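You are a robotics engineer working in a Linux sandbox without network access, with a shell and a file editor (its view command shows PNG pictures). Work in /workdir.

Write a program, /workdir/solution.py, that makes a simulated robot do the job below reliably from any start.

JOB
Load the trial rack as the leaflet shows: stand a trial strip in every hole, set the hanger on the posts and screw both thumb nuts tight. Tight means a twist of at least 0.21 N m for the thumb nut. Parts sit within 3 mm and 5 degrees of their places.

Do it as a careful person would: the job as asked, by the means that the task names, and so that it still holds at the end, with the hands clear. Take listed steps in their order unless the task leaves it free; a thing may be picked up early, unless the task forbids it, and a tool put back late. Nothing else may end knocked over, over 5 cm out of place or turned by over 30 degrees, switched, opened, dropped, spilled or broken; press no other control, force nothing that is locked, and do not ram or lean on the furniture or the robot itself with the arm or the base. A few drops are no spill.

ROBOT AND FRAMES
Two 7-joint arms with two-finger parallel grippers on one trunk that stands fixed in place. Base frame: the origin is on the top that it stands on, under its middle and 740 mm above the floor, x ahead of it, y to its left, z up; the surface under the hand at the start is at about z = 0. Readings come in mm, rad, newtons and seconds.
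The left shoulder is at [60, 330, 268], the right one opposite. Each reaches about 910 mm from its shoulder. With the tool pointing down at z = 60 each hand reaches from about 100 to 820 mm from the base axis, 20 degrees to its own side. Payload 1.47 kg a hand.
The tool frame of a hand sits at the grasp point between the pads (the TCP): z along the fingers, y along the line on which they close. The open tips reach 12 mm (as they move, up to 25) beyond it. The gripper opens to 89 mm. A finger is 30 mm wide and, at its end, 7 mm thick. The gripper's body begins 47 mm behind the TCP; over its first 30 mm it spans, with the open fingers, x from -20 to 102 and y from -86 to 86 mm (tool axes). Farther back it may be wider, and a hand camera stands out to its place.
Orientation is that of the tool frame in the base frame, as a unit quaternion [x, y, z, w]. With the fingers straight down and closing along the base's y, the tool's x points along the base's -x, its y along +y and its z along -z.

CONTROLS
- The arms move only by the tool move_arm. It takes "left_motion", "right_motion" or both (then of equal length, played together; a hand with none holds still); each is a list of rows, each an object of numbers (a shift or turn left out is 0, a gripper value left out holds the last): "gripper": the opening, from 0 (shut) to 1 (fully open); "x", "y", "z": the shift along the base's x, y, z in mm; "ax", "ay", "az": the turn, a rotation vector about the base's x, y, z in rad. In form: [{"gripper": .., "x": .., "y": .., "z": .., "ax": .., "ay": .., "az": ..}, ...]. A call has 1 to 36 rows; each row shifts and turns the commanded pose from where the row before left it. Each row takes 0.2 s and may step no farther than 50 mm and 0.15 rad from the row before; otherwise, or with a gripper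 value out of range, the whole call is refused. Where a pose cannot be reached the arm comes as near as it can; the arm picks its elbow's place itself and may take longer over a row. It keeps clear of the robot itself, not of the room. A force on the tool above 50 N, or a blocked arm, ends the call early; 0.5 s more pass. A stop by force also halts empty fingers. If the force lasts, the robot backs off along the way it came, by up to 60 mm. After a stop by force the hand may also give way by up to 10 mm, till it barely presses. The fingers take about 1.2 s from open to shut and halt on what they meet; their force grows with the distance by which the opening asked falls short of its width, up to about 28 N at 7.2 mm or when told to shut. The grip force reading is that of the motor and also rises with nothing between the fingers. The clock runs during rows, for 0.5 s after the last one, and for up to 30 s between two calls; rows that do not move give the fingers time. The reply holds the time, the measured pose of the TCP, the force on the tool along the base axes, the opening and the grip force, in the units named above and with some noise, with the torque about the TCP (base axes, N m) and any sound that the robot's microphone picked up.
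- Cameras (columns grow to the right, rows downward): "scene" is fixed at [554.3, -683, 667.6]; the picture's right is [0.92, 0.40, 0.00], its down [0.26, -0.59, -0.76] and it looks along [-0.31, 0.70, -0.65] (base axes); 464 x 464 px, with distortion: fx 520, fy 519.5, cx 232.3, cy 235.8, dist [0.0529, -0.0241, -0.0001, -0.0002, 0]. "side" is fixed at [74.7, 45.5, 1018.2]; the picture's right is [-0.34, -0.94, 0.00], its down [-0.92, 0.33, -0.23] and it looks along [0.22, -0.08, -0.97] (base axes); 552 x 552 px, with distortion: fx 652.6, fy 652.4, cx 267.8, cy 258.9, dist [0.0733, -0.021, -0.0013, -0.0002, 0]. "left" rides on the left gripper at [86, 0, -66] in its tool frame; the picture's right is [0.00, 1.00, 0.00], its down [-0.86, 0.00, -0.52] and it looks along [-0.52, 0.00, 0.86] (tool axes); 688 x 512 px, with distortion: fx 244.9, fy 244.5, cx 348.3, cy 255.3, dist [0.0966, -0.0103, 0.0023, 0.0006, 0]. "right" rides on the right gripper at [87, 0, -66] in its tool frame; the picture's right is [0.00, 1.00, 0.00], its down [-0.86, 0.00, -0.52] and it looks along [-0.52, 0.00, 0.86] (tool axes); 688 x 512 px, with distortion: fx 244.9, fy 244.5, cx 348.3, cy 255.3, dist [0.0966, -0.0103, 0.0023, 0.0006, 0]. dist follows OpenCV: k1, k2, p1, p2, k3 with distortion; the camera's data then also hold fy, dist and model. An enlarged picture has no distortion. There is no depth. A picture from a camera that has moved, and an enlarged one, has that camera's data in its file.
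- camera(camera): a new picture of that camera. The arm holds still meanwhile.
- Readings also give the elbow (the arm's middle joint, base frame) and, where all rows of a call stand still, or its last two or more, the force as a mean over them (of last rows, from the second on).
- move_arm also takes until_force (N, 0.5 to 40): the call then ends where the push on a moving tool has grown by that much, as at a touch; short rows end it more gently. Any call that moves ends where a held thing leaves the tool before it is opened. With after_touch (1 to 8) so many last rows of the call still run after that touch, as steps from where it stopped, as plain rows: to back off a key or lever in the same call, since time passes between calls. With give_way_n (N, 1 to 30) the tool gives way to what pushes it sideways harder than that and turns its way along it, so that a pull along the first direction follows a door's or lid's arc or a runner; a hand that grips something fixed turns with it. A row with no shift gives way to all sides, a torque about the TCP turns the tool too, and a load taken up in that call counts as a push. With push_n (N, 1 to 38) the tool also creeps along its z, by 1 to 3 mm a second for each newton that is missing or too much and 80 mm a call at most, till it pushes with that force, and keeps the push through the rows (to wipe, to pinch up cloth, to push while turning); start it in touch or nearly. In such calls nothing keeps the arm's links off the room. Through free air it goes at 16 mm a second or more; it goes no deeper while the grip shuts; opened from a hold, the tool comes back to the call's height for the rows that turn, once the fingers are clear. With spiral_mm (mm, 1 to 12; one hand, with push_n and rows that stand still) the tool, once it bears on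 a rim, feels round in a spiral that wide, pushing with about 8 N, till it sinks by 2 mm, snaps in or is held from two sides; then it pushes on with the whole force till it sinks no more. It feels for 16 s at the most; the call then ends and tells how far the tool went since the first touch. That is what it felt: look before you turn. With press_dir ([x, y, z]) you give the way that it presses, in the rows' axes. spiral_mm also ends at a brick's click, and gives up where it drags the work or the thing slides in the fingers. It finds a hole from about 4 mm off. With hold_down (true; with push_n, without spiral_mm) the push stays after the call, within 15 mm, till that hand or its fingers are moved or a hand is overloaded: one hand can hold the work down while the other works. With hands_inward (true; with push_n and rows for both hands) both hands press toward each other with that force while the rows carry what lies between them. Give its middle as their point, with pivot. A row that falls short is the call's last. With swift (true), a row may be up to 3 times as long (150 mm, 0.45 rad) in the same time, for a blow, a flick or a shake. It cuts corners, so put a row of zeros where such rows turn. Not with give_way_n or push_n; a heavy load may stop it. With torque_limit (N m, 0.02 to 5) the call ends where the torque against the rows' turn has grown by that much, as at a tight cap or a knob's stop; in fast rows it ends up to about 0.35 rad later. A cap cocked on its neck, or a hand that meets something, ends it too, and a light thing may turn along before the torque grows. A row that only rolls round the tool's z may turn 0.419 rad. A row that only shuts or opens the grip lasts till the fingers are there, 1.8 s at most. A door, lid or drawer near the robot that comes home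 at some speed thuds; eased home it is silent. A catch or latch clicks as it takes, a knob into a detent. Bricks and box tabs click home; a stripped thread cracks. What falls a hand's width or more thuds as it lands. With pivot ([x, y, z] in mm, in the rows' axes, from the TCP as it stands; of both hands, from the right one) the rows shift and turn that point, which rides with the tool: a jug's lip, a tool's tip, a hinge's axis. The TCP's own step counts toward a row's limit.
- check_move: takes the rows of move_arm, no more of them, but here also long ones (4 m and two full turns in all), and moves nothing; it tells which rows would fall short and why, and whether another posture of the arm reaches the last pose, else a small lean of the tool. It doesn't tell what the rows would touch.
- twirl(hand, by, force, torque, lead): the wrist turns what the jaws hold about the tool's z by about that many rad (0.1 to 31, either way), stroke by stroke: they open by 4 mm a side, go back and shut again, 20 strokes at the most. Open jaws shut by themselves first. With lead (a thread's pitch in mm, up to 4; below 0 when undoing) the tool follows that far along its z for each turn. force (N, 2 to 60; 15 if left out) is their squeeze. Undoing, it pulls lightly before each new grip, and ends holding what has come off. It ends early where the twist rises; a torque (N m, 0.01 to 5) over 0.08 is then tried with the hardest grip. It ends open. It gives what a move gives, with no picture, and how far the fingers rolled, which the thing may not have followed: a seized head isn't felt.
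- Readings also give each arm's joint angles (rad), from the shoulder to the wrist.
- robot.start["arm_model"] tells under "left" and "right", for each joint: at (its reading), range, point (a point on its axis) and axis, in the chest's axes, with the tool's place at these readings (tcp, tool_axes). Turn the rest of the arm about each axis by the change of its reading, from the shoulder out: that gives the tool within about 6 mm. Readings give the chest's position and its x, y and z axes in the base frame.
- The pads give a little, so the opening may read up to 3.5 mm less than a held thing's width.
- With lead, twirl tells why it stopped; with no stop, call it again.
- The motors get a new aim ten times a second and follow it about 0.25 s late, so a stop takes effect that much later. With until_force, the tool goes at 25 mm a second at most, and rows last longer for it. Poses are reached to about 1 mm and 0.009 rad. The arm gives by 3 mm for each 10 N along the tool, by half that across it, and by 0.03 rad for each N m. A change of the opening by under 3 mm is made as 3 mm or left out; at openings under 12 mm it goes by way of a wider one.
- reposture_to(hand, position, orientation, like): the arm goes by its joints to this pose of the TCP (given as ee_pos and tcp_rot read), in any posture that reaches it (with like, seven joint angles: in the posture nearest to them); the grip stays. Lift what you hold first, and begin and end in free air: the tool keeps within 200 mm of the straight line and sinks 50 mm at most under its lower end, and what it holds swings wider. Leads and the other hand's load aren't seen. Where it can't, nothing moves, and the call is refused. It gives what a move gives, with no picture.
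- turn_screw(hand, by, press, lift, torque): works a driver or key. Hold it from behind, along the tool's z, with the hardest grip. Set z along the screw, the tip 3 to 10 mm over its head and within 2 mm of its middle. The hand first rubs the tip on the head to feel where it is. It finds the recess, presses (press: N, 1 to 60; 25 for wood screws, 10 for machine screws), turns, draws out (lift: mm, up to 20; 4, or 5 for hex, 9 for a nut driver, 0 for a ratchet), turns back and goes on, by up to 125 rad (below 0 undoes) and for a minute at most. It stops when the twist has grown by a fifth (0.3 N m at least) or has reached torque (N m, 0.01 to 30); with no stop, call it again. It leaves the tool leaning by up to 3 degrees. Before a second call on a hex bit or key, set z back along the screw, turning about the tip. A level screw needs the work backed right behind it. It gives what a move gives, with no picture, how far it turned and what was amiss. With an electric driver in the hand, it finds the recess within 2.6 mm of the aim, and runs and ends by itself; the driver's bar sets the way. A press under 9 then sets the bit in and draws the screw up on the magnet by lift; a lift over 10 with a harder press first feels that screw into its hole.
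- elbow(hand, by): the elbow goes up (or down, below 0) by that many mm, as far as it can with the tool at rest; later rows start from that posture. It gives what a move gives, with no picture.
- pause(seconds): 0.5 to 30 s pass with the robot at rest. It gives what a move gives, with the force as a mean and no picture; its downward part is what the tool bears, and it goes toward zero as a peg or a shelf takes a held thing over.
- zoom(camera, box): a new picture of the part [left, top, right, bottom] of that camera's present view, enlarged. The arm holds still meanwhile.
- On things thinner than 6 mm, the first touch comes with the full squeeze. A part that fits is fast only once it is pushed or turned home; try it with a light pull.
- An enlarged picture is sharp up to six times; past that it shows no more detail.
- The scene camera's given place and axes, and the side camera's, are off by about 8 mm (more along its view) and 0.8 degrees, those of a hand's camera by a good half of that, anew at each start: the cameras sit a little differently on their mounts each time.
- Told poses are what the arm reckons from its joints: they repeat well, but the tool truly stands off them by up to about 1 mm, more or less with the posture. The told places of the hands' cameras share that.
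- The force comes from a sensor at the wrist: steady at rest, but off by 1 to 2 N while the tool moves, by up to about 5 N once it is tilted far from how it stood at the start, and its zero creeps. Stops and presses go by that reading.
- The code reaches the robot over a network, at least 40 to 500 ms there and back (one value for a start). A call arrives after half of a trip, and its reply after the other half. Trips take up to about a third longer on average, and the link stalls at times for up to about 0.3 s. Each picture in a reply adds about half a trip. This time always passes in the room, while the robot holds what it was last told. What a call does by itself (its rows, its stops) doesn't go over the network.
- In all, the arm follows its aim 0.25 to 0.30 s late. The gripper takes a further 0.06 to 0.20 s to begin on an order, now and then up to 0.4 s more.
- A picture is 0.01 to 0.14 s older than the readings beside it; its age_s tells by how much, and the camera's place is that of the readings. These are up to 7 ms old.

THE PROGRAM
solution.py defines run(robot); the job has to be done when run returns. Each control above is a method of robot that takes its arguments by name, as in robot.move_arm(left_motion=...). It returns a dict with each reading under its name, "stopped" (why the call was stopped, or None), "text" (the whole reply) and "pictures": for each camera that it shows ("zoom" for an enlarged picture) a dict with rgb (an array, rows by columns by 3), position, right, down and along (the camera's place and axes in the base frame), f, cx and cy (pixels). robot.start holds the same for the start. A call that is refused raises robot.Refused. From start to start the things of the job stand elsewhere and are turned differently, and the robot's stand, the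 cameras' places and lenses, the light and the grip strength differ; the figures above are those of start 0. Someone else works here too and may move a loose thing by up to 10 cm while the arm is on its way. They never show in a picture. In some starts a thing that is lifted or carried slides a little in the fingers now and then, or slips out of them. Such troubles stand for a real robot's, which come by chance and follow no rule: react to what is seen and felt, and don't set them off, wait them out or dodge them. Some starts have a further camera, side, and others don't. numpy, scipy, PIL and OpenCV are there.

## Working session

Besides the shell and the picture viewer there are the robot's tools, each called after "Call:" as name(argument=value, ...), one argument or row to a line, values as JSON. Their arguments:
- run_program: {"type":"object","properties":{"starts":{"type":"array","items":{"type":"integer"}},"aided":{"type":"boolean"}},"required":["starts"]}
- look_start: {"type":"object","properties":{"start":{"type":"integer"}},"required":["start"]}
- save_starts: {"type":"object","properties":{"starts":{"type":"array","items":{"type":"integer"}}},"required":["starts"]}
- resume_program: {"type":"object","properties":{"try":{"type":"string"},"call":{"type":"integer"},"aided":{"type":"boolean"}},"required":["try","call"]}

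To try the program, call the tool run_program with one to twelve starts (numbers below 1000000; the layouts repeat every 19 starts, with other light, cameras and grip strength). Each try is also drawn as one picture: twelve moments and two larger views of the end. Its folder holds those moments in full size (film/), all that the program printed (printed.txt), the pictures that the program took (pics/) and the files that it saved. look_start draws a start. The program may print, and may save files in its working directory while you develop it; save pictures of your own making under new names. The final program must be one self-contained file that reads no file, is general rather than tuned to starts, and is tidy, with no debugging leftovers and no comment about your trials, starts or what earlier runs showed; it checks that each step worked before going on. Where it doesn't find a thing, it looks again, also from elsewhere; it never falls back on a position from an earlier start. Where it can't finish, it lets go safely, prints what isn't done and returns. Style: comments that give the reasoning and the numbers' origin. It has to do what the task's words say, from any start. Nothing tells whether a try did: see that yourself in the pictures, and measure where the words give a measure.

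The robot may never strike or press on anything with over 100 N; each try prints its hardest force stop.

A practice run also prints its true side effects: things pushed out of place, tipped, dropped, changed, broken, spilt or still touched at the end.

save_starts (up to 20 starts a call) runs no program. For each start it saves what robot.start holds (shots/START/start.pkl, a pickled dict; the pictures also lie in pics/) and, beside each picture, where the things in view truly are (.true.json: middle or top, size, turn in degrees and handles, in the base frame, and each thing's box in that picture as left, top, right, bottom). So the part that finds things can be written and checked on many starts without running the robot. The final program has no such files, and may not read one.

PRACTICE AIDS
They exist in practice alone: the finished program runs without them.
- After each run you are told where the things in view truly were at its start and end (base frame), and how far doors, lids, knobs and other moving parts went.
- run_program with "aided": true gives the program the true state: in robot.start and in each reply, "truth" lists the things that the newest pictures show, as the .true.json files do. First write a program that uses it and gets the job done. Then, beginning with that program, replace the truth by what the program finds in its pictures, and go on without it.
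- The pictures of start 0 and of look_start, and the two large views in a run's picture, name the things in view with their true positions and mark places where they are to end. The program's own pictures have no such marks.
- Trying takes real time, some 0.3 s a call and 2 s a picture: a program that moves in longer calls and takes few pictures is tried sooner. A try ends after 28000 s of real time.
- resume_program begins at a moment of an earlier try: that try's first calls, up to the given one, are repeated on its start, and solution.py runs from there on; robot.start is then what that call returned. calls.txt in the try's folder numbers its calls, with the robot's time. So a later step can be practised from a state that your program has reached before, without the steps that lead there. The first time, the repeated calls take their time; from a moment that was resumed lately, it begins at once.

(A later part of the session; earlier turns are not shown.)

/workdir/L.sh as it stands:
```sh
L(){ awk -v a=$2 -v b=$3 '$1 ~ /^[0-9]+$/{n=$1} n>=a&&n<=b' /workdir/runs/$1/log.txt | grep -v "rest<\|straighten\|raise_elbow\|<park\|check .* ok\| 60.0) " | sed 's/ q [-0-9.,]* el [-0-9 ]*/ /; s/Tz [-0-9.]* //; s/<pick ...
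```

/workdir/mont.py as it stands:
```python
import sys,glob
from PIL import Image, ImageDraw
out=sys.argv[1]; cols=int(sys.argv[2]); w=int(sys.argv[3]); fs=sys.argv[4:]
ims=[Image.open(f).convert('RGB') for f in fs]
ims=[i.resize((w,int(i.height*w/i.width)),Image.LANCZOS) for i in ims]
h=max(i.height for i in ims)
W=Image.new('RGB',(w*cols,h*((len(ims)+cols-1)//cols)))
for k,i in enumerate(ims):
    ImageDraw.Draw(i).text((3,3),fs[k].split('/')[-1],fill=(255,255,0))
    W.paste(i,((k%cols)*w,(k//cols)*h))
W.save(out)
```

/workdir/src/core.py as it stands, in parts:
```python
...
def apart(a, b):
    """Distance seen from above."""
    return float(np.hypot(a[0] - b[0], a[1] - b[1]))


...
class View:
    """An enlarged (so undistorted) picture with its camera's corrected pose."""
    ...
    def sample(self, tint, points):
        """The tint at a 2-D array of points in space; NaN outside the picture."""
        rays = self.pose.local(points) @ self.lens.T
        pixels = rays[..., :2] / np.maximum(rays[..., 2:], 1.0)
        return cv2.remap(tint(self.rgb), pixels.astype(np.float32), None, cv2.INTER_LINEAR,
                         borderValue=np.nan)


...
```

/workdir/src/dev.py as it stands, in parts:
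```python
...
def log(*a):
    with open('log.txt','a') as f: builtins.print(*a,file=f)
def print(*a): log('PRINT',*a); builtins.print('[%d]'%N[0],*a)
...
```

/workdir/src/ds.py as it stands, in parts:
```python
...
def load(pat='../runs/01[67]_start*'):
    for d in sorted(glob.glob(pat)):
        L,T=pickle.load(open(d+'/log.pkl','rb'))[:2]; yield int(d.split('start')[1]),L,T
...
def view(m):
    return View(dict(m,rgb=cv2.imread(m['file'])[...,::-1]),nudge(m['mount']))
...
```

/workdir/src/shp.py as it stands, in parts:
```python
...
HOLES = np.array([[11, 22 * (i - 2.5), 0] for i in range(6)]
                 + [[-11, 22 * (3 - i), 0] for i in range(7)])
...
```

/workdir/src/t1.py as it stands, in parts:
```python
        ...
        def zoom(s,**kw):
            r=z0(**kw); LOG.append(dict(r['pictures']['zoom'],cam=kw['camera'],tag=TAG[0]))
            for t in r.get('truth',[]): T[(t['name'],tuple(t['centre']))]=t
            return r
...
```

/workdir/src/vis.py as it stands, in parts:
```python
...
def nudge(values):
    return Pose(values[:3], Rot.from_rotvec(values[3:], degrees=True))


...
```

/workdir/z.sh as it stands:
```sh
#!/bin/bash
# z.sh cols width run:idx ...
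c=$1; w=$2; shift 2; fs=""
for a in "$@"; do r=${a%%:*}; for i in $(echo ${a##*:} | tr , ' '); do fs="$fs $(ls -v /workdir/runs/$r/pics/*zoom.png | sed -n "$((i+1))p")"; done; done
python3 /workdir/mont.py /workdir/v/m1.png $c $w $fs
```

Call:
run_program(
  starts=[95,97,98,99,122,123,125,86,119,120,130,131],
  aided=true,
)

```text
start 95: the program ran to its end; ended at 1661 s after 762 calls; force stops 0; side effects: none; picture: runs/027_start95/film.png
truly, at the start (base frame, mm): trial strip middle [250.0, 213.0, 14.0], turned -92.0 degrees; trial strip middle [282.0, 211.0, 14.0], turned -90.0 degrees; trial strip middle [316.0, 212.0, 14.0], turned -89.0 degrees; trial strip middle [350.0, 218.0, 14.0], turned -85.0 degrees; trial strip middle [384.0, 217.0, 14.0], turned -87.0 degrees; trial strip middle [423.0, 209.0, 14.0], turned -86.0 degrees; trial strip middle [452.0, 220.0, 14.0], turned -85.0 degrees; trial strip middle [264.0, -260.0, 14.0], turned -90.0 degrees; trial strip middle [299.0, -258.0, 14.0], turned -93.0 degrees; trial strip middle [333.0, -255.0, 14.0], turned -89.0 degrees; trial strip middle [368.0, -255.0, 14.0], turned -97.0 degrees; trial strip middle [401.0, -253.0, 14.0], turned -95.0 degrees; trial strip middle [454.0, -253.0, 14.0], turned -87.0 degrees; rack hanger middle [124.0, -46.0, 66.0], turned 77.0 degrees; thumb nut middle [217.0, -35.0, 7.0], turned 67.0 degrees; thumb nut middle [572.0, -225.0, 7.0], turned -130.0 degrees
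truly, at the end (base frame, mm): trial strip middle [345.0, -86.0, 60.0], turned 82.0 degrees; trial strip middle [345.0, -64.0, 60.0], turned 87.0 degrees; trial strip middle [345.0, -41.0, 60.0], turned 89.0 degrees; trial strip middle [344.0, -19.0, 60.0], turned 90.0 degrees; trial strip middle [345.0, 2.0, 60.0], turned 89.0 degrees; trial strip middle [344.0, 25.0, 60.0], turned 90.0 degrees; trial strip middle [345.0, 47.0, 60.0], turned 89.0 degrees; trial strip middle [367.0, 37.0, 60.0], turned -89.0 degrees; trial strip middle [367.0, 14.0, 60.0], turned -90.0 degrees; trial strip middle [368.0, -8.0, 60.0], turned -84.0 degrees; trial strip middle [366.0, -30.0, 60.0], turned -90.0 degrees; trial strip middle [367.0, -51.0, 60.0], turned -90.0 degrees; trial strip middle [367.0, -73.0, 60.0], turned -93.0 degrees; rack hanger middle [355.0, -18.0, 178.0], turned -90.0 degrees; thumb nut middle [356.0, 74.0, 122.0], turned -171.0 degrees; thumb nut middle [356.0, -112.0, 122.0], turned -117.0 degrees
[760] Done: the rack is loaded and both nuts are tight.
real 2249 s

start 97: the program ran to its end; ended at 1591 s after 848 calls; force stops 0; side effects: none; picture: runs/027_start97/film.png
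truly, at the start (base frame, mm): trial strip middle [201.0, 216.0, 14.0], turned -88.0 degrees; trial strip middle [228.0, 211.0, 14.0], turned -88.0 degrees; trial strip middle [263.0, 214.0, 14.0], turned -91.0 degrees; trial strip middle [300.0, 217.0, 14.0], turned -83.0 degrees; trial strip middle [334.0, 217.0, 14.0], turned -87.0 degrees; trial strip middle [368.0, 211.0, 14.0], turned -89.0 degrees; trial strip middle [402.0, 220.0, 14.0], turned -85.0 degrees; trial strip middle [205.0, -261.0, 14.0], turned -98.0 degrees; trial strip middle [246.0, -254.0, 14.0], turned -97.0 degrees; trial strip middle [283.0, -255.0, 14.0], turned -89.0 degrees; trial strip middle [312.0, -254.0, 14.0], turned -92.0 degrees; trial strip middle [352.0, -254.0, 14.0], turned -91.0 degrees; trial strip middle [385.0, -253.0, 14.0], turned -90.0 degrees; rack hanger middle [204.0, -51.0, 66.0], turned 86.0 degrees; thumb nut middle [234.0, 103.0, 7.0], turned -36.0 degrees; thumb nut middle [112.0, -82.0, 7.0], turned -27.0 degrees
truly, at the end (base frame, mm): trial strip middle [294.0, -86.0, 60.0], turned 125.0 degrees; trial strip middle [294.0, -64.0, 60.0], turned 125.0 degrees; trial strip middle [294.0, -42.0, 60.0], turned 124.0 degrees; trial strip middle [294.0, -19.0, 60.0], turned 125.0 degrees; trial strip middle [294.0, 3.0, 60.0], turned 125.0 degrees; trial strip middle [295.0, 23.0, 60.0], turned 125.0 degrees; trial strip middle [295.0, 47.0, 60.0], turned 90.0 degrees; trial strip middle [316.0, 35.0, 60.0], turned -55.0 degrees; trial strip middle [317.0, 13.0, 60.0], turned -54.0 degrees; trial strip middle [316.0, -9.0, 60.0], turned -55.0 degrees; trial strip middle [316.0, -31.0, 60.0], turned -54.0 degrees; trial strip middle [315.0, -54.0, 60.0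], turned -54.0 degrees; trial strip middle [315.0, -74.0, 60.0], turned -54.0 degrees; rack hanger middle [305.0, -21.0, 178.0], turned -91.0 degrees; thumb nut middle [306.0, 73.0, 122.0], turned 153.0 degrees; thumb nut middle [534.0, -432.0, 16.0], turned 120.0 degrees
[564] Trying again: the hanger is not where it was seen.
[709] Trying again: the part slipped out of the right hand.
[722] Trying again: the nut is not where it was seen.
[845] Stopped, because no nut was found within reach. Not done: putting on the right nut, tightening the right nut.
real 2177 s

start 98: the program ran to its end; ended at 1578 s after 792 calls; force stops 0; side effects: none; picture: runs/027_start98/film.png
truly, at the start (base frame, mm): trial strip middle [248.0, 264.0, 14.0], turned -91.0 degrees; trial strip middle [289.0, 259.0, 14.0], turned -98.0 degrees; trial strip middle [316.0, 262.0, 14.0], turned -89.0 degrees; trial strip middle [344.0, 265.0, 14.0], turned -84.0 degrees; trial strip middle [384.0, 267.0, 14.0], turned -87.0 degrees; trial strip middle [423.0, 260.0, 14.0], turned -94.0 degrees; trial strip middle [452.0, 270.0, 14.0], turned -85.0 degrees; trial strip middle [265.0, -208.0, 14.0], turned -93.0 degrees; trial strip middle [299.0, -208.0, 14.0], turned -93.0 degrees; trial strip middle [333.0, -205.0, 14.0], turned -89.0 degrees; trial strip middle [362.0, -204.0, 14.0], turned -99.0 degrees; trial strip middle [401.0, -203.0, 14.0], turned -95.0 degrees; trial strip middle [435.0, -203.0, 14.0], turned -90.0 degrees; rack hanger middle [188.0, -34.0, 66.0], turned -140.0 degrees; thumb nut middle [474.0, 5.0, 7.0], turned 77.0 degrees; thumb nut middle [194.0, 128.0, 7.0], turned 123.0 degrees
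truly, at the end (base frame, mm): trial strip middle [344.0, -36.0, 60.0], turned 28.0 degrees; trial strip middle [345.0, -14.0, 60.0], turned 29.0 degrees; trial strip middle [344.0, 7.0, 60.0], turned 28.0 degrees; trial strip middle [344.0, 30.0, 60.0], turned 29.0 degrees; trial strip middle [344.0, 51.0, 60.0], turned 29.0 degrees; trial strip middle [344.0, 73.0, 60.0], turned 28.0 degrees; trial strip middle [345.0, 96.0, 60.0], turned 29.0 degrees; trial strip middle [367.0, 84.0, 60.0], turned -151.0 degrees; trial strip middle [366.0, 63.0, 60.0], turned -151.0 degrees; trial strip middle [367.0, 41.0, 60.0], turned -151.0 degrees; trial strip middle [366.0, 18.0, 60.0], turned -151.0 degrees; trial strip middle [366.0, -4.0, 60.0], turned -151.0 degrees; trial strip middle [367.0, -26.0, 60.0], turned -151.0 degrees; rack hanger middle [356.0, 30.0, 178.0], turned -90.0 degrees; thumb nut middle [356.0, 122.0, 122.0], turned 84.0 degrees; thumb nut middle [355.0, -64.0, 122.0], turned -28.0 degrees
[790] Done: the rack is loaded and both nuts are tight.
real 2300 s

start 99: the program ran to its end; ended at 1783 s after 939 calls; force stops 0; side effects: none; picture: runs/027_start99/film.png
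truly, at the start (base frame, mm): trial strip middle [248.0, 264.0, 14.0], turned -91.0 degrees; trial strip middle [290.0, 260.0, 14.0], turned -95.0 degrees; trial strip middle [316.0, 262.0, 14.0], turned -89.0 degrees; trial strip middle [350.0, 268.0, 14.0], turned -85.0 degrees; trial strip middle [384.0, 267.0, 14.0], turned -87.0 degrees; trial strip middle [418.0, 261.0, 14.0], turned -89.0 degrees; trial strip middle [452.0, 270.0, 14.0], turned -85.0 degrees; trial strip middle [265.0, -208.0, 14.0], turned -93.0 degrees; trial strip middle [299.0, -208.0, 14.0], turned -93.0 degrees; trial strip middle [333.0, -205.0, 14.0], turned -89.0 degrees; trial strip middle [367.0, -203.0, 14.0], turned -95.0 degrees; trial strip middle [410.0, -204.0, 14.0], turned -92.0 degrees; trial strip middle [435.0, -203.0, 14.0], turned -90.0 degrees; rack hanger middle [201.0, -9.0, 66.0], turned -57.0 degrees; thumb nut middle [442.0, 142.0, 7.0], turned 10.0 degrees; thumb nut middle [90.0, -157.0, 7.0], turned -172.0 degrees
truly, at the end (base frame, mm): trial strip middle [345.0, -38.0, 60.0], turned 113.0 degrees; trial strip middle [345.0, -15.0, 60.0], turned -95.0 degrees; trial strip middle [345.0, 8.0, 60.0], turned -90.0 degrees; trial strip middle [345.0, 29.0, 60.0], turned -90.0 degrees; trial strip middle [345.0, 52.0, 60.0], turned -91.0 degrees; trial strip middle [345.0, 74.0, 60.0], turned -90.0 degrees; trial strip middle [345.0, 96.0, 60.0], turned -90.0 degrees; trial strip middle [366.0, 85.0, 60.0], turned 171.0 degrees; trial strip middle [367.0, 63.0, 60.0], turned 90.0 degrees; trial strip middle [367.0, 40.0, 60.0], turned 90.0 degrees; trial strip middle [367.0, 19.0, 60.0], turned 90.0 degrees; trial strip middle [367.0, -3.0, 60.0], turned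 90.0 degrees; trial strip middle [367.0, -26.0, 60.0], turned 90.0 degrees; rack hanger middle [356.0, 29.0, 178.0], turned -90.0 degrees; thumb nut middle [356.0, 123.0, 122.0], turned -5.0 degrees; thumb nut middle [355.0, -63.0, 122.0], turned 48.0 degrees
[143] Trying again: the strip is not where it was seen.
[760] Trying again: the part slipped out of the right hand.
[801] Trying again: the hand met something on its way to a part.
[818] Trying again: the hand met something on its way to a part.
[835] Trying again: the hand met something on its way to a part.
[937] Done: the rack is loaded and both nuts are tight.
real 2505 s

start 122: the program ran to its end; ended at 1401 s after 826 calls; force stops 0; side effects: none; picture: runs/027_start122/film.png
truly, at the start (base frame, mm): trial strip middle [249.0, 265.0, 14.0], turned -95.0 degrees; trial strip middle [286.0, 261.0, 14.0], turned -90.0 degrees; trial strip middle [316.0, 262.0, 14.0], turned -89.0 degrees; trial strip middle [350.0, 268.0, 14.0], turned -85.0 degrees; trial strip middle [384.0, 267.0, 14.0], turned -87.0 degrees; trial strip middle [418.0, 261.0, 14.0], turned -89.0 degrees; trial strip middle [452.0, 270.0, 14.0], turned -85.0 degrees; trial strip middle [265.0, -208.0, 14.0], turned -93.0 degrees; trial strip middle [301.0, -203.0, 14.0], turned -93.0 degrees; trial strip middle [339.0, -205.0, 14.0], turned -93.0 degrees; trial strip middle [367.0, -203.0, 14.0], turned -95.0 degrees; trial strip middle [401.0, -203.0, 14.0], turned -95.0 degrees; trial strip middle [435.0, -203.0, 14.0], turned -90.0 degrees; rack hanger middle [235.0, 29.0, 66.0], turned -88.0 degrees; thumb nut middle [209.0, 193.0, 7.0], turned -107.0 degrees; thumb nut middle [437.0, 85.0,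 7.0], turned 7.0 degrees
truly, at the end (base frame, mm): trial strip middle [249.0, 265.0, 14.0], turned -95.0 degrees; trial strip middle [343.0, -37.0, 60.0], turned 117.0 degrees; trial strip middle [343.0, -14.0, 60.0], turned 116.0 degrees; trial strip middle [343.0, 8.0, 60.0], turned 117.0 degrees; trial strip middle [343.0, 30.0, 60.0], turned 118.0 degrees; trial strip middle [344.0, 52.0, 60.0], turned 117.0 degrees; trial strip middle [343.0, 74.0, 60.0], turned 118.0 degrees; trial strip middle [344.0, 95.0, 60.0], turned -62.0 degrees; trial strip middle [366.0, 85.0, 60.0], turned -64.0 degrees; trial strip middle [365.0, 63.0, 60.0], turned -65.0 degrees; trial strip middle [365.0, 41.0, 60.0], turned -65.0 degrees; trial strip middle [366.0, -4.0, 60.0], turned -66.0 degrees; trial strip middle [365.0, -26.0, 60.0], turned -66.0 degrees; rack hanger middle [355.0, 29.0, 178.0], turned -90.0 degrees; thumb nut middle [355.0, 122.0, 122.0], turned -131.0 degrees; thumb nut middle [437.0, 85.0, 7.0], turned 7.0 degrees
[139] Trying again: the strip is not where it was seen.
[577] Trying again: the hand met something on its way to a part.
[594] Trying again: the hand met something on its way to a part.
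[611] Trying again: the hand met something on its way to a part.
[623] Trying again: the hand met something on its way to a part.
[635] Trying again: the hand met something on its way to a part.
[824] Stopped, because no nut was found within reach. Not done: putting on the right nut, tightening the right nut.
real 1885 s

start 123: the program ran to its end; ended at 1431 s after 763 calls; force stops 0; side effects: none; picture: runs/027_start123/film.png
truly, at the start (base frame, mm): trial strip middle [248.0, 214.0, 14.0], turned -91.0 degrees; trial strip middle [278.0, 210.0, 14.0], turned -96.0 degrees; trial strip middle [317.0, 216.0, 14.0], turned -92.0 degrees; trial strip middle [350.0, 218.0, 14.0], turned -85.0 degrees; trial strip middle [392.0, 216.0, 14.0], turned -83.0 degrees; trial strip middle [418.0, 211.0, 14.0], turned -89.0 degrees; trial strip middle [452.0, 220.0, 14.0], turned -85.0 degrees; trial strip middle [252.0, -261.0, 14.0], turned -90.0 degrees; trial strip middle [299.0, -258.0, 14.0], turned -93.0 degrees; trial strip middle [333.0, -255.0, 14.0], turned -89.0 degrees; trial strip middle [367.0, -253.0, 14.0], turned -95.0 degrees; trial strip middle [401.0, -253.0, 14.0], turned -95.0 degrees; trial strip middle [435.0, -253.0, 14.0], turned -90.0 degrees; rack hanger middle [113.0, -135.0, 66.0], turned -162.0 degrees; thumb nut middle [599.0, 234.0, 7.0], turned 142.0 degrees; thumb nut middle [460.0, -119.0, 7.0], turned 26.0 degrees
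truly, at the end (base frame, mm): trial strip middle [344.0, -85.0, 60.0], turned -92.0 degrees; trial strip middle [344.0, -63.0, 60.0], turned -174.0 degrees; trial strip middle [343.0, -41.0, 60.0], turned -174.0 degrees; trial strip middle [344.0, -20.0, 60.0], turned -174.0 degrees; trial strip middle [343.0, 2.0, 60.0], turned -174.0 degrees; trial strip middle [344.0, 24.0, 60.0], turned -174.0 degrees; trial strip middle [344.0, 46.0, 60.0], turned -174.0 degrees; trial strip middle [366.0, 35.0, 60.0], turned 6.0 degrees; trial strip middle [366.0, 13.0, 60.0], turned 7.0 degrees; trial strip middle [366.0, -9.0, 60.0], turned 7.0 degrees; trial strip middle [365.0, -31.0, 60.0], turned 7.0 degrees; trial strip middle [366.0, -52.0, 60.0], turned -90.0 degrees; trial strip middle [366.0, -74.0, 60.0], turned 7.0 degrees; rack hanger middle [113.0, -135.0, 66.0], turned -162.0 degrees; thumb nut middle [599.0, 234.0, 7.0], turned 142.0 degrees; thumb nut middle [460.0, -119.0, 7.0], turned 26.0 degrees
[761] Stopped, because no hanger was found within reach. Not done: the hanger, putting on the left nut, tightening the left nut, putting on the right nut, tightening the right nut.
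real 1720 s

start 125: the program ran to its end; ended at 1441 s after 815 calls; force stops 0; side effects: none; picture: runs/027_start125/film.png
truly, at the start (base frame, mm): trial strip middle [198.0, 214.0, 14.0], turned -91.0 degrees; trial strip middle [232.0, 211.0, 14.0], turned -90.0 degrees; trial strip middle [266.0, 212.0, 14.0], turned -89.0 degrees; trial strip middle [300.0, 218.0, 14.0], turned -85.0 degrees; trial strip middle [334.0, 217.0, 14.0], turned -87.0 degrees; trial strip middle [368.0, 211.0, 14.0], turned -89.0 degrees; trial strip middle [402.0, 220.0, 14.0], turned -85.0 degrees; trial strip middle [215.0, -258.0, 14.0], turned -93.0 degrees; trial strip middle [256.0, -255.0, 14.0], turned -94.0 degrees; trial strip middle [283.0, -255.0, 14.0], turned -89.0 degrees; trial strip middle [311.0, -255.0, 14.0], turned -92.0 degrees; trial strip middle [351.0, -253.0, 14.0], turned -95.0 degrees; trial strip middle [400.0, -256.0, 14.0], turned -87.0 degrees; rack hanger middle [158.0, 11.0, 66.0], turned -93.0 degrees; thumb nut middle [129.0, 209.0, 7.0], turned 160.0 degrees; thumb nut middle [40.0, -147.0, 7.0], turned 57.0 degrees
truly, at the end (base frame, mm): trial strip middle [293.0, -87.0, 60.0], turned 56.0 degrees; trial strip middle [293.0, -64.0, 60.0], turned 57.0 degrees; trial strip middle [294.0, -43.0, 60.0], turned 57.0 degrees; trial strip middle [294.0, -20.0, 60.0], turned 57.0 degrees; trial strip middle [293.0, 1.0, 60.0], turned 59.0 degrees; trial strip middle [294.0, 24.0, 60.0], turned 58.0 degrees; trial strip middle [294.0, 45.0, 60.0], turned 58.0 degrees; trial strip middle [315.0, 35.0, 60.0], turned 115.0 degrees; trial strip middle [316.0, 13.0, 60.0], turned 135.0 degrees; trial strip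 middle [316.0, -9.0, 60.0], turned 136.0 degrees; trial strip middle [315.0, -31.0, 60.0], turned 138.0 degrees; trial strip middle [316.0, -53.0, 60.0], turned 136.0 degrees; trial strip middle [315.0, -75.0, 60.0], turned 138.0 degrees; rack hanger middle [304.0, -21.0, 178.0], turned -90.0 degrees; thumb nut middle [305.0, 72.0, 122.0], turned 177.0 degrees; thumb nut middle [304.0, -114.0, 122.0], turned -91.0 degrees
[813] Done: the rack is loaded and both nuts are tight.
real 2213 s

start 86: the program ran to its end; ended at 1672 s after 808 calls; force stops 0; side effects: none; picture: runs/027_start86/film.png
truly, at the start (base frame, mm): trial strip middle [248.0, 314.0, 14.0], turned -91.0 degrees; trial strip middle [282.0, 311.0, 14.0], turned -90.0 degrees; trial strip middle [316.0, 312.0, 14.0], turned -89.0 degrees; trial strip middle [350.0, 318.0, 14.0], turned -85.0 degrees; trial strip middle [384.0, 317.0, 14.0], turned -87.0 degrees; trial strip middle [417.0, 309.0, 14.0], turned -88.0 degrees; trial strip middle [452.0, 320.0, 14.0], turned -85.0 degrees; trial strip middle [249.0, -160.0, 14.0], turned -100.0 degrees; trial strip middle [299.0, -158.0, 14.0], turned -93.0 degrees; trial strip middle [333.0, -155.0, 14.0], turned -89.0 degrees; trial strip middle [367.0, -153.0, 14.0], turned -95.0 degrees; trial strip middle [401.0, -153.0, 14.0], turned -95.0 degrees; trial strip middle [435.0, -153.0, 14.0], turned -90.0 degrees; rack hanger middle [205.0, 54.0, 66.0], turned 64.0 degrees; thumb nut middle [377.0, 429.0, 7.0], turned 70.0 degrees; thumb nut middle [462.0, 88.0, 7.0], turned -5.0 degrees
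truly, at the end (base frame, mm): trial strip middle [343.0, 14.0, 60.0], turned -97.0 degrees; trial strip middle [344.0, 35.0, 60.0], turned -95.0 degrees; trial strip middle [344.0, 58.0, 60.0], turned -95.0 degrees; trial strip middle [344.0, 79.0, 60.0], turned -95.0 degrees; trial strip middle [345.0, 101.0, 60.0], turned -95.0 degrees; trial strip middle [345.0, 123.0, 60.0], turned -95.0 degrees; trial strip middle [345.0, 146.0, 60.0], turned -95.0 degrees; trial strip middle [367.0, 134.0, 60.0], turned 83.0 degrees; trial strip middle [366.0, 112.0, 60.0], turned 83.0 degrees; trial strip middle [366.0, 90.0, 60.0], turned 83.0 degrees; trial strip middle [366.0, 68.0, 60.0], turned 83.0 degrees; trial strip middle [366.0, 47.0, 60.0], turned 82.0 degrees; trial strip middle [366.0, 24.0, 60.0], turned 82.0 degrees; rack hanger middle [356.0, 78.0, 178.0], turned -90.0 degrees; thumb nut middle [354.0, -14.0, 122.0], turned -55.0 degrees; thumb nut middle [356.0, 172.0, 122.0], turned 11.0 degrees
[806] Done: the rack is loaded and both nuts are tight.
real 2244 s

start 119: the program ran to its end; ended at 1631 s after 746 calls; force stops 0; side effects: none; picture: runs/027_start119/film.png
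truly, at the start (base frame, mm): trial strip middle [198.0, 214.0, 14.0], turned -91.0 degrees; trial strip middle [232.0, 211.0, 14.0], turned -90.0 degrees; trial strip middle [266.0, 212.0, 14.0], turned -89.0 degrees; trial strip middle [307.0, 214.0, 14.0], turned -85.0 degrees; trial strip middle [334.0, 217.0, 14.0], turned -87.0 degrees; trial strip middle [360.0, 211.0, 14.0], turned -91.0 degrees; trial strip middle [392.0, 220.0, 14.0], turned -81.0 degrees; trial strip middle [210.0, -261.0, 14.0], turned -89.0 degrees; trial strip middle [247.0, -255.0, 14.0], turned -86.0 degrees; trial strip middle [283.0, -255.0, 14.0], turned -89.0 degrees; trial strip middle [317.0, -253.0, 14.0], turned -95.0 degrees; trial strip middle [351.0, -253.0, 14.0], turned -95.0 degrees; trial strip middle [385.0, -253.0, 14.0], turned -90.0 degrees; rack hanger middle [199.0, -33.0, 66.0], turned -86.0 degrees; thumb nut middle [107.0, -183.0, 7.0], turned -178.0 degrees; thumb nut middle [96.0, 95.0, 7.0], turned -130.0 degrees
truly, at the end (base frame, mm): trial strip middle [198.0, 214.0, 14.0], turned -91.0 degrees; trial strip middle [294.0, -87.0, 60.0], turned -53.0 degrees; trial strip middle [294.0, -64.0, 60.0], turned -53.0 degrees; trial strip middle [294.0, -43.0, 60.0], turned -54.0 degrees; trial strip middle [295.0, 2.0, 60.0], turned -54.0 degrees; trial strip middle [294.0, 25.0, 60.0], turned 15.0 degrees; trial strip middle [295.0, 46.0, 60.0], turned -54.0 degrees; trial strip middle [316.0, 35.0, 60.0], turned -178.0 degrees; trial strip middle [316.0, 13.0, 60.0], turned 133.0 degrees; trial strip middle [316.0, -9.0, 60.0], turned 134.0 degrees; trial strip middle [316.0, -31.0, 60.0], turned 133.0 degrees; trial strip middle [315.0, -53.0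, 60.0], turned 133.0 degrees; trial strip middle [317.0, -75.0, 60.0], turned 134.0 degrees; rack hanger middle [306.0, -20.0, 178.0], turned -91.0 degrees; thumb nut middle [305.0, -113.0, 122.0], turned 84.0 degrees; thumb nut middle [306.0, 73.0, 122.0], turned -39.0 degrees
[408] Trying again: the strip is not where it was seen.
[535] Trying again: the hanger is not where it was seen.
[744] Done: the rack is loaded and both nuts are tight.
real 2137 s

start 120: the program ran to its end; ended at 1542 s after 851 calls; force stops 0; side effects: none; picture: runs/027_start120/film.png
truly, at the start (base frame, mm): trial strip middle [256.0, 165.0, 14.0], turned -94.0 degrees; trial strip middle [291.0, 157.0, 14.0], turned -89.0 degrees; trial strip middle [316.0, 162.0, 14.0], turned -89.0 degrees; trial strip middle [355.0, 164.0, 14.0], turned -88.0 degrees; trial strip middle [384.0, 166.0, 14.0], turned -87.0 degrees; trial strip middle [418.0, 161.0, 14.0], turned -89.0 degrees; trial strip middle [452.0, 170.0, 14.0], turned -85.0 degrees; trial strip middle [251.0, -312.0, 14.0], turned -95.0 degrees; trial strip middle [299.0, -308.0, 14.0], turned -93.0 degrees; trial strip middle [333.0, -305.0, 14.0], turned -89.0 degrees; trial strip middle [367.0, -303.0, 14.0], turned -95.0 degrees; trial strip middle [401.0, -303.0, 14.0], turned -95.0 degrees; trial strip middle [435.0, -303.0, 14.0], turned -90.0 degrees; rack hanger middle [230.0, -100.0, 66.0], turned -89.0 degrees; thumb nut middle [259.0, 41.0, 7.0], turned 20.0 degrees; thumb nut middle [159.0, -91.0, 7.0], turned 71.0 degrees
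truly, at the end (base frame, mm): trial strip middle [343.0, -137.0, 60.0], turned 82.0 degrees; trial strip middle [344.0, -113.0, 60.0], turned 82.0 degrees; trial strip middle [345.0, -92.0, 60.0], turned 83.0 degrees; trial strip middle [345.0, -69.0, 60.0], turned 81.0 degrees; trial strip middle [344.0, -48.0, 60.0], turned 82.0 degrees; trial strip middle [345.0, -26.0, 60.0], turned 81.0 degrees; trial strip middle [345.0, -3.0, 60.0], turned 82.0 degrees; trial strip middle [367.0, -15.0, 60.0], turned -93.0 degrees; trial strip middle [367.0, -37.0, 60.0], turned -98.0 degrees; trial strip middle [366.0, -59.0, 60.0], turned -98.0 degrees; trial strip middle [366.0, -81.0, 60.0], turned -98.0 degrees; trial strip middle [366.0, -103.0, 60.0], turned -99.0 degrees; trial strip middle [365.0, -124.0, 60.0], turned -99.0 degrees; rack hanger middle [355.0, -70.0, 178.0], turned -90.0 degrees; thumb nut middle [356.0, 23.0, 122.0], turned -44.0 degrees; thumb nut middle [354.0, -163.0, 122.0], turned 0.0 degrees
[849] Done: the rack is loaded and both nuts are tight.
real 2171 s

start 130: the program ran to its end; ended at 1601 s after 1004 calls; force stops 0; side effects: none; picture: runs/027_start130/film.png
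truly, at the start (base frame, mm): trial strip middle [147.0, 113.0, 14.0], turned -91.0 degrees; trial strip middle [182.0, 111.0, 14.0], turned -90.0 degrees; trial strip middle [216.0, 112.0, 14.0], turned -89.0 degrees; trial strip middle [250.0, 118.0, 14.0], turned -85.0 degrees; trial strip middle [284.0, 117.0, 14.0], turned -87.0 degrees; trial strip middle [318.0, 111.0, 14.0], turned -89.0 degrees; trial strip middle [352.0, 120.0, 14.0], turned -85.0 degrees; trial strip middle [170.0, -359.0, 14.0], turned -92.0 degrees; trial strip middle [199.0, -358.0, 14.0], turned -93.0 degrees; trial strip middle [238.0, -355.0, 14.0], turned -84.0 degrees; trial strip middle [267.0, -353.0, 14.0], turned -95.0 degrees; trial strip middle [301.0, -353.0, 14.0], turned -95.0 degrees; trial strip middle [355.0, -353.0, 14.0], turned -83.0 degrees; rack hanger middle [140.0, -55.0, 66.0], turned -90.0 degrees; thumb nut middle [69.0, -217.0, 7.0], turned 76.0 degrees; thumb nut middle [377.0, -177.0, 7.0], turned -99.0 degrees
truly, at the end (base frame, mm): trial strip middle [244.0, -187.0, 60.0], turned 156.0 degrees; trial strip middle [245.0, -164.0, 60.0], turned 156.0 degrees; trial strip middle [243.0, -143.0, 60.0], turned 156.0 degrees; trial strip middle [244.0, -120.0, 60.0], turned 156.0 degrees; trial strip middle [244.0, -99.0, 60.0], turned 156.0 degrees; trial strip middle [243.0, -76.0, 60.0], turned 156.0 degrees; trial strip middle [243.0, -54.0, 60.0], turned 156.0 degrees; trial strip middle [265.0, -66.0, 60.0], turned 91.0 degrees; trial strip middle [265.0, -87.0, 60.0], turned -24.0 degrees; trial strip middle [265.0, -109.0, 60.0], turned -24.0 degrees; trial strip middle [265.0, -131.0, 60.0], turned -24.0 degrees; trial strip middle [265.0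, -153.0, 60.0], turned -24.0 degrees; trial strip middle [266.0, -175.0, 60.0], turned -24.0 degrees; rack hanger middle [255.0, -119.0, 178.0], turned -90.0 degrees; thumb nut middle [499.0, -558.0, 16.0], turned 130.0 degrees; thumb nut middle [317.0, -221.0, 10.0], turned -39.0 degrees
[624] Trying again: the hanger is not where it was seen.
[679] Trying again: the part slipped out of the right hand.
[690] Trying again: the nut is not where it was seen.
[917] Trying again: the nut did not go into place.
[921] Trying again: the part slipped out of the right hand.
[1004] Stopped, because no nut was found within reach. Not done: putting on the left nut, tightening the left nut, putting on the right nut, tightening the right nut.
real 2123 s

start 131: the program ran to its end; ended at 1421 s after 829 calls; force stops 0; side effects: none; picture: runs/027_start131/film.png
truly, at the start (base frame, mm): trial strip middle [198.0, 164.0, 14.0], turned -91.0 degrees; trial strip middle [232.0, 161.0, 14.0], turned -90.0 degrees; trial strip middle [266.0, 162.0, 14.0], turned -89.0 degrees; trial strip middle [300.0, 168.0, 14.0], turned -85.0 degrees; trial strip middle [334.0, 167.0, 14.0], turned -87.0 degrees; trial strip middle [368.0, 161.0, 14.0], turned -89.0 degrees; trial strip middle [402.0, 170.0, 14.0], turned -85.0 degrees; trial strip middle [215.0, -308.0, 14.0], turned -93.0 degrees; trial strip middle [249.0, -308.0, 14.0], turned -93.0 degrees; trial strip middle [276.0, -306.0, 14.0], turned -95.0 degrees; trial strip middle [317.0, -303.0, 14.0], turned -95.0 degrees; trial strip middle [351.0, -303.0, 14.0], turned -95.0 degrees; trial strip middle [385.0, -303.0, 14.0], turned -90.0 degrees; rack hanger middle [176.0, -61.0, 66.0], turned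 89.0 degrees; thumb nut middle [407.0, 34.0, 7.0], turned -97.0 degrees; thumb nut middle [68.0, -180.0, 7.0], turned -90.0 degrees
truly, at the end (base frame, mm): trial strip middle [294.0, -135.0, 60.0], turned -175.0 degrees; trial strip middle [294.0, -114.0, 60.0], turned -175.0 degrees; trial strip middle [294.0, -92.0, 60.0], turned -175.0 degrees; trial strip middle [293.0, -70.0, 60.0], turned -175.0 degrees; trial strip middle [294.0, -49.0, 60.0], turned -176.0 degrees; trial strip middle [294.0, -25.0, 60.0], turned -176.0 degrees; trial strip middle [294.0, -5.0, 60.0], turned 166.0 degrees; trial strip middle [316.0, -15.0, 60.0], turned 7.0 degrees; trial strip middle [315.0, -36.0, 60.0], turned 46.0 degrees; trial strip middle [315.0, -59.0, 60.0], turned 5.0 degrees; trial strip middle [315.0, -81.0, 60.0], turned 5.0 degrees; trial strip middle [316.0, -102.0, 60.0], turned 5.0 degrees; trial strip middle [317.0, -124.0, 60.0], turned 5.0 degrees; rack hanger middle [305.0, -71.0, 178.0], turned -90.0 degrees; thumb nut middle [407.0, 34.0, 7.0], turned -97.0 degrees; thumb nut middle [210.0, 116.0, 9.0], turned 52.0 degrees
[654] Trying again: the part slipped out of the right hand.
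[703] Trying again: the nut has moved.
[718] Trying again: the nut has moved.
[733] Trying again: the nut has moved.
[748] Trying again: the nut has moved.
[763] Trying again: the nut has moved.
[778] Trying again: the nut has moved.
[822] Trying again: the nut has moved.
[827] Stopped, because it failed again and again. Not done: putting on the left nut, tightening the left nut, putting on the right nut, tightening the right nut.
real 1847 s
```

```bash
cd /workdir/src; . ../L.sh; L 027_start119 403 416 230; echo; L 027_start122 133 146 230; echo;  L 027_start99 138 150 230
```

```text
406 825 L move<travel [311.2 183.8 194.3] 86.9 [-9.7 0.6] F 0.2 0.4 0.5 op 14.7 
408 ZOOM 52 left look<find_near
 fit strip [308.18 212.53 13.1 ] yaw 94.5 d [ 2.08 -0.31 3.1 0. 0. -1.46] share 0.88
PRINT Trying again: the strip is not where it was seen.
411 835 R move<travel<strip_stands [293.2 -19.7 200.7] -90.0 [ 0. -0.2] F -0.6 0.4 0.1 op 12.8 
413 ZOOM 53 right look<strip_stands

133 ZOOM 23 left look<strip_stands
137 227 R move<travel [ 378.3 -172.9 194.5] -78.0 [9.6 2.1] F 0.0 0.4 0.1 op 14.8 
139 ZOOM 24 right look<find_near
 fit strip [ 367.33 -203.33 14.44] yaw 85.5 d [-1.46 -0.64 4.44 0. 0. 1.54] share 0.86
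PRINT Trying again: the strip is not where it was seen.
142 236 L move<travel<strip_stands [367.2 19.3 200.6] 90.0 [-0.2 -0. ] F 0.2 -0.1 0.0 op 12.8 
144 ZOOM 25 left look<strip_stands

141 253 R move<travel [ 374.5 -169.8 194.8] -81.0 [9.7 1.8] F 0.1 -0.1 -0.1 op 14.7 
143 ZOOM 24 right look<find_near
 fit strip [ 367.05 -200.4 9.77] yaw 85.3 d [-2.58 -0.15 -0.23 0. 0. 1.34] share 0.88
PRINT Trying again: the strip is not where it was seen.
146 262 L move<travel<strip_stands [366.7 19.8 200.1] 90.0 [ 0. -0.2] F 0.0 -0.1 -0.6 op 12.9 
148 ZOOM 25 left look<strip_stands
```

```bash
cd /workdir/src; . ../L.sh; L 027_start97 692 760 200 | grep -v "T trial"
```

```text
693 ZOOM 81 right look<find_nut<nut_tight
 T rack hanger (305.0, -21.0, 178.0) -91.0 0
 T thumb nut (306.0, 73.0, 122.0) 153.0 0
 fit nut [306.19 73.06 129.84] yaw 0.0 d [ 1. 0.85 -8.16 0. 0. 0. ] share 0.88
697 1336 R move<travel [113.4 -84.9 293.9] 20.4 [-0.2 -0.2] F -0.3 -0.5 0.6 op 44.1 
700 ZOOM 82 right look<find_near
 fit nut [112.08 -83.57 13.63] yaw 0.0 d [ 0.08 -0.57 -0.37 0. 0. 0. ] share 1.00
701 1346 R feel<reach_in [113.9 -85. 117.4] 20.1 [-0.2 -0. ] F -0.3 -0.5 0.7 op 44.1 
702 1348 R feel<reach_in [113.2 -84.3 82.7] 20.1 [-0.2 -0. ] F -0.2 -0.8 0.9 op 44.1 
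704 ZOOM 83 right look
 fit nut [112.32 -83.4 14.23] yaw -0.0 d [ 0.25 0.17 0.59 0. 0. -0. ] share 1.00
705 1351 R move [112.8 -83.5 77.1] 20.3 [ 0.4 -0.1] F -0.4 -0.6 0.3 op 44.1 
706 1354 R feel<reach_in [113. -83.9 27.3] 19.7 [-0.4 0.1] F -0.3 -0.6 0.6 op 44.1 
707 1355 R grip [112.9 -84. 27.4] 19.7 [-0.3 -0.1] F -0.4 -0.7 1.0 op 27.9 
708 1356 R move<travel<sight<seat<start_nut [112.7 -83.5 169.4] 19.7 [-0.1 -0. ] F -0.2 -0.7 0.1 op 0.0 STOP stopped in row 4 (right hand): the held thing left the tool; the commanded pose is now the 
PRINT Trying again: the part slipped out of the right hand.
713 1370 L move<travel<find_nut [ 306.4 -113.6 209.9] -87.9 [ 0.2 -0.1] F -0.2 -0.3 0.2 op 36.3 
715 ZOOM 84 left look<find_nut
 T thumb nut (162.0, -169.0, 7.0) 151.0 180
 fit nut [ 305.7 -119.22 127.79] yaw 0.0 d [ -0.56 -6.12 -10.21 0. 0. 0. ] share 0.40
719 1382 R move<travel [111.8 -83.4 293.3] 20.0 [-0.2 -0.4] F -0.9 -0.6 0.5 op 43.5 
722 ZOOM 85 right look<find_near
 fit nut [ 161.93 -169.41 12.05] yaw 0.0 d [ 0.85 0.16 -1.59 0. 0. 0. ] share 0.77
PRINT Trying again: the nut is not where it was seen.
726 1397 L move<travel<find_nut [ 305.7 -113.2 209.1] -87.7 [0.2 0.2] F -0.6 -0.3 -0.6 op 36.3 
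728 ZOOM 86 left look<find_nut
 fit nut [ 305.07 -116.32 134.85] yaw 0.0 d [-1.19 -3.22 -3.15 0. 0. 0. ] share 0.40
732 1412 R move<travel [ 137. -125.9 295. ] 119.9 [-8.7 -5.2] F -0.3 -0.7 0.4 op 43.5 
734 ZOOM 87 right look<find_near
 fit nut [ 161.64 -169.69 11.77] yaw -0.0 d [-0.29 0.72 -0.28 0. 0. -0. ] share 0.75
735 1421 R feel<reach_in [ 152.9 -154.6 118.4] 119.8 [-8.7 -5. ] F -0.5 -0.6 0.5 op 43.5 
736 1424 R feel<reach_in [ 155.7 -161. 79.4] 119.8 [-8.7 -5. ] F -0.5 -0.5 0.6 op 43.5 
738 ZOOM 88 right look
 fit nut [ 162.19 -169.95 10.05] yaw -0.0 d [ 0.55 -0.26 -1.71 0. 0. 0. ] share 0.71
739 1426 R move [ 156.9 -160.7 71.9] 120.3 [-8.7 -5. ] F -0.3 -0.7 0.8 op 43.5 
740 1429 R feel<reach_in [ 160.5 -167.4 25.5] 119.8 [-8.4 -4.9] F -0.3 -1.3 1.7 op 44.1 TOUCH
741 1431 R grip [ 160.5 -166.4 26.7] 120.0 [-8.4 -4.8] F -1.3 -0.2 3.8 op 27.3 
742 1437 R move<travel<sight<seat<start_nut [ 298.6 -109.6 180.9] -36.8 [6.1 8.2] F -0.7 -0.7 0.1 op 26.1 
744 ZOOM 89 right look<sight<seat<start_nut
 T thumb nut (296.0, -107.0, 160.0) -15.0 180
 fit nut [ 293.64 -105.63 160.91] yaw -156.8 d [ 1.03 -1.84 -3.8 0. 0. 0. ] share 0.73
 fit stud [ 304.56 -114.07 130. ] yaw 143.2 d [0.15 0.46 0. 0. 0. 0. ] share 0.78
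745 1440 R move<seat<start_nut [ 309.5 -117.5 181.4] -37.1 [5.8 8.1] F -0.3 -0.5 0.1 op 26.1 
746 1441 R sink<seat<start_nut [ 309.1 -117.4 171.4] -37.2 [5.8 8.2] F -0.4 -0.6 0.2 op 26.1 
748 1445 R sink<seat<start_nut [ 309.3 -117.2 160.1] -37.2 [5.8 8.2] F -0.4 -0.3 0.3 op 26.1 
749 1446 R sink<seat<start_nut [ 309.7 -117.3 158.2] -37.2 [5.8 8.2] F -0.3 -0.4 1.1 op 26.1 TOUCH
751 1449 R grip<start_nut [ 309.6 -117.3 158.1] -37.2 [5.8 8.2] F -0.3 -0.5 0.9 op 37.2 
754 1459 L move<travel<find_nut [ 305.8 -113.4 209.8] -87.7 [-0.1 -0.2] F -0.2 0.2 -0.6 op 36.3 
756 ZOOM 90 left look<find_nut
 T thumb nut (534.0, -432.0, 16.0) 120.0 90
 fit nut [ 305.25 -119.92 125.74] yaw 0.0 d [ -1.01 -6.82 -12.26 0. 0. 0. ] share 0.35
760 1471 L move<travel [564.6 265.5 294.6] 100.1 [-19.7 -3.4] F -0.5 -0.1 -0.4 op 43.5 
```

```bash
cd /workdir; ./z.sh 3 520 027_start97:83,88,89 027_start119:53 027_start122:25 027_start99:25
```

```text
(no output)
```

View /workdir/v/m1.png

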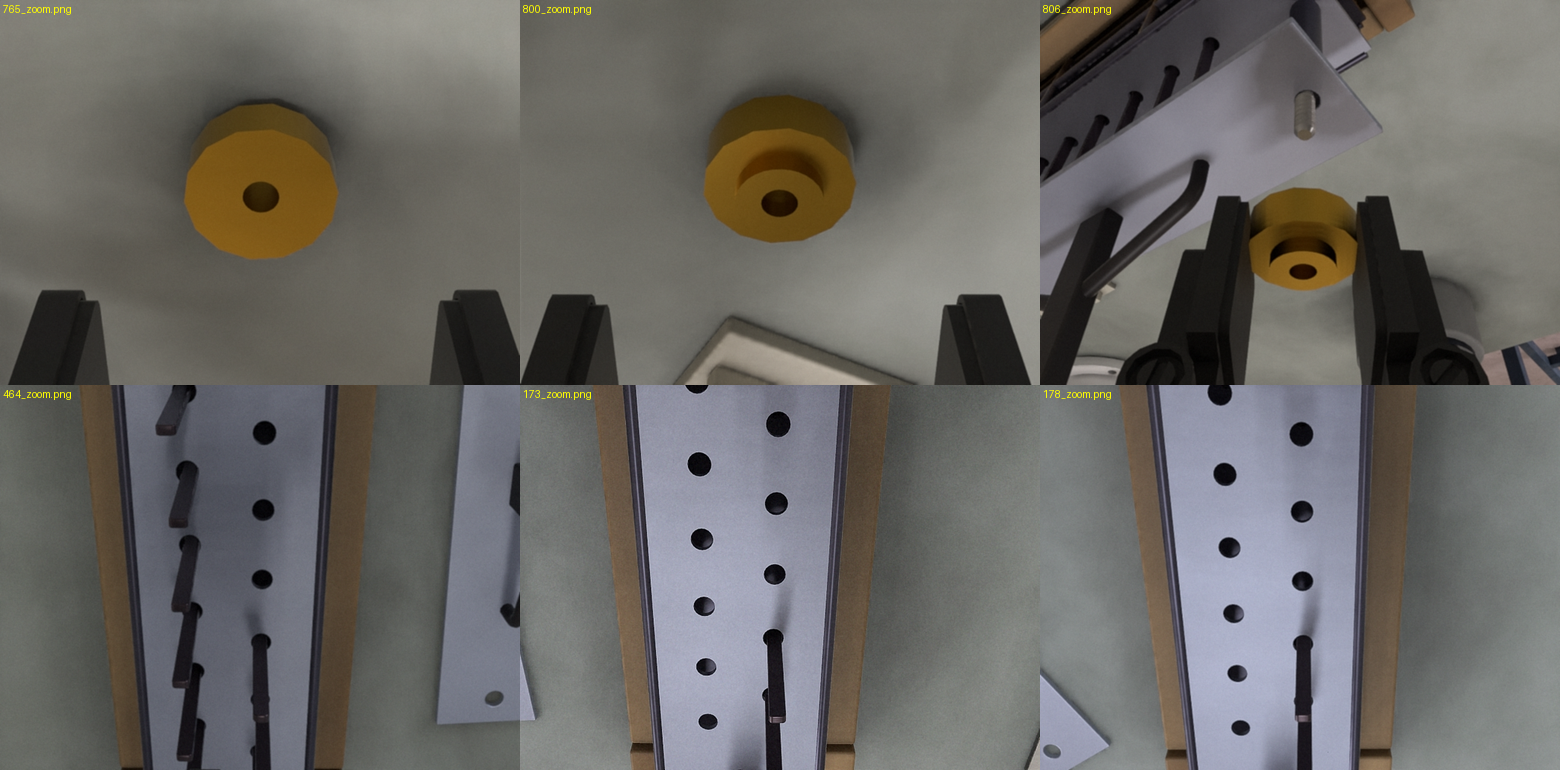

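```bash
cd /workdir/src; cat ds.py; cat > c8.py <<'EOF'
from ds import *
import sys
def feats(view,rack,hole):
    probes = hole + np.array([[(x, 0, z) for z in range(14, 30)] for x in (0, -5.5, 5.5)])
    middle, *sides = view.sample(colour, rack(probes)).mean(axis=1)
    f1=np.linalg.norm(middle - sides, axis=1).min()
    across = hole + np.array([[(x, 0, z) for x in np.arange(-5,5.1,0.25)] for z in range(14, 30)])
    p=view.sample(colour, rack(across))
    f2=np.median(np.linalg.norm(p[:,4:]-p[:,:-4],axis=2).max(1))
    q=p.mean(0); f3=np.linalg.norm(q[4:]-q[:-4],axis=1).max()
    q=np.log(p.mean(0)+.1); f4=np.linalg.norm(q[4:]-q[:-4],axis=1).max()
    return f1,f2,f3,f4
P=[];Nn=[]
for d in sorted(glob.glob('../runs/02[57]_start*')):
    pics=pickle.load(open(d+'/log.pkl','rb')); fs=sorted(glob.glob(d+'/pics/*zoom.png'),key=lambda f:int(f.split('/')[-1].split('_')[0]))
    for i,(p,f) in enumerate(zip(pics,fs)):
        if 'strip_stands' not in p['tag']: continue
        v=View(dict(p,rgb=cv2.imread(f)[...,::-1]),nudge(p['mount'])); rack=nudge(p['rack'])
        k=np.argmin([apart(rack(h),p['tool']) for h in HOLES])
        st=[t['centre'] for t in p['truth'] if 'strip' in t['name'] and t['centre'][2]>50]
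        for kk in (k-1,k,k+1):
            if not 0<=kk<13 or apart(HOLES[kk],HOLES[k])>23: continue
            there=any(apart(c,rack(HOLES[kk]))<7 for c in st)
            if there and kk!=k: continue
            (P if there else Nn).append((*feats(v,rack,HOLES[kk]),d[8:],i,kk))
for name,A in(('pos',P),('neg',Nn)):
    X=np.array([a[:4] for a in A]); print(name,len(A)); print(np.quantile(X,[0,.01,.05,.5,.95,.99,1],axis=0).T.round(2))
print(sorted(P,key=lambda a:a[3])[:4]); print(sorted(Nn,key=lambda a:-a[3])[:4])
EOF
python3 c8.py
```

```text
import glob,pickle,os,time
D=os.path.dirname(os.path.abspath(__file__))
exec(open(D+'/main.py').read() if os.path.exists(D+'/main.py') else ''.join(open(D+'/'+f).read() for f in('core.py','vis.py','shp.py')))
np.set_printoptions(precision=2,suppress=True,linewidth=170)
I=Pose([0,0,0])
def load(pat='../runs/01[67]_start*'):
    for d in sorted(glob.glob(pat)):
        L,T=pickle.load(open(d+'/log.pkl','rb'))[:2]; yield int(d.split('start')[1]),L,T
def tile(ims,cols,out):
    h=max(i.shape[0] for i in ims); w=max(i.shape[1] for i in ims); rows=-(-len(ims)//cols)
    W=np.zeros((rows*h,cols*w,3),np.uint8)
    for k,i in enumerate(ims):
        i=np.nan_to_num(i).clip(0,255).astype(np.uint8); i=i if i.ndim==3 else np.dstack([i]*3)
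        W[k//cols*h:k//cols*h+i.shape[0],k%cols*w:k%cols*w+i.shape[1]]=i
    cv2.imwrite(out,W[...,::-1])
def patch(v,pose,hx,hy,res,tint=None):
    x,y=np.meshgrid(np.arange(-hx,hx,res),np.arange(hy,-hy,-res)); return v.sample(tint or(lambda r:r),pose(np.dstack([x,y,0*x])))
six=lambda p:np.r_[p.at,p.rot.as_rotvec(degrees=True)]
def views(run):
    """dev: list of (meta, View) of a run with the dev wrapper"""
    d='/workdir/runs/'+run; L=pickle.load(open(d+'/log.pkl','rb'))
    fs=sorted(glob.glob(d+'/pics/*zoom.png'),key=lambda f:int(os.path.basename(f).split('_')[0]))
    for m,f in zip(L,fs[len(fs)-len(L):]): m['file']=f
    return L
def view(m):
    return View(dict(m,rgb=cv2.imread(m['file'])[...,::-1]),nudge(m['mount']))
def proj(v,P):
    r=v.pose.local(P)@v.lens.T; return r[...,:2]/r[...,2:]
def draw(im,v,P,c=(0,255,0),k=1):
    for p in np.reshape(proj(v,P),(-1,2)): cv2.circle(im,tuple(int(round((x+.5)*k-.5)) for x in p),1,c,-1)
pos 309
[[0.84 0.9  0.98 1.38 1.94 2.02 2.12]
 [1.29 1.35 1.39 1.71 2.3  2.38 2.46]
 [1.29 1.35 1.38 1.71 2.3  2.39 2.45]
 [1.58 1.64 1.7  2.06 2.88 3.05 3.12]]
neg 299
[[0.   0.   0.02 0.12 0.34 0.52 0.77]
 [0.03 0.06 0.07 0.2  0.55 0.67 0.7 ]
 [0.02 0.04 0.05 0.18 0.52 0.62 0.63]
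 [0.02 0.02 0.03 0.17 0.5  0.67 0.73]]
[(np.float32(1.1882842), np.float32(1.4287308), np.float32(1.3440788), np.float32(1.5763667), '025_start91', 58, np.int64(9)), (np.float32(0.9287516), np.float32(1.3687443), np.float32(1.3637815), np.float32(1.6347071), '027_start119', 43, np.int64(6)), (np.float32(0.99394184), np.float32(1.3729302), np.float32(1.3694422), np.float32(1.6360204), '027_start99', 56, np.int64(8)), (np.float32(0.8389528), np.float32(1.3341528), np.float32(1.3231646), np.float32(1.641695), '027_start123', 44, np.int64(6))]
[(np.float32(0.16635072), np.float32(0.6920871), np.float32(0.6205869), np.float32(0.72892845), '027_start123', 36, np.int64(5)), (np.float32(0.060803905), np.float32(0.66549575), np.float32(0.6157984), np.float32(0.69893867), '027_start123', 32, np.int64(4)), (np.float32(0.25234357), np.float32(0.65831816), np.float32(0.62640136), np.float32(0.6908395), '027_start123', 23, np.int64(2)), (np.float32(0.767016), np.float32(0.69523036), np.float32(0.63024014), np.float32(0.674187), '027_start98', 35, np.int64(5))]
```

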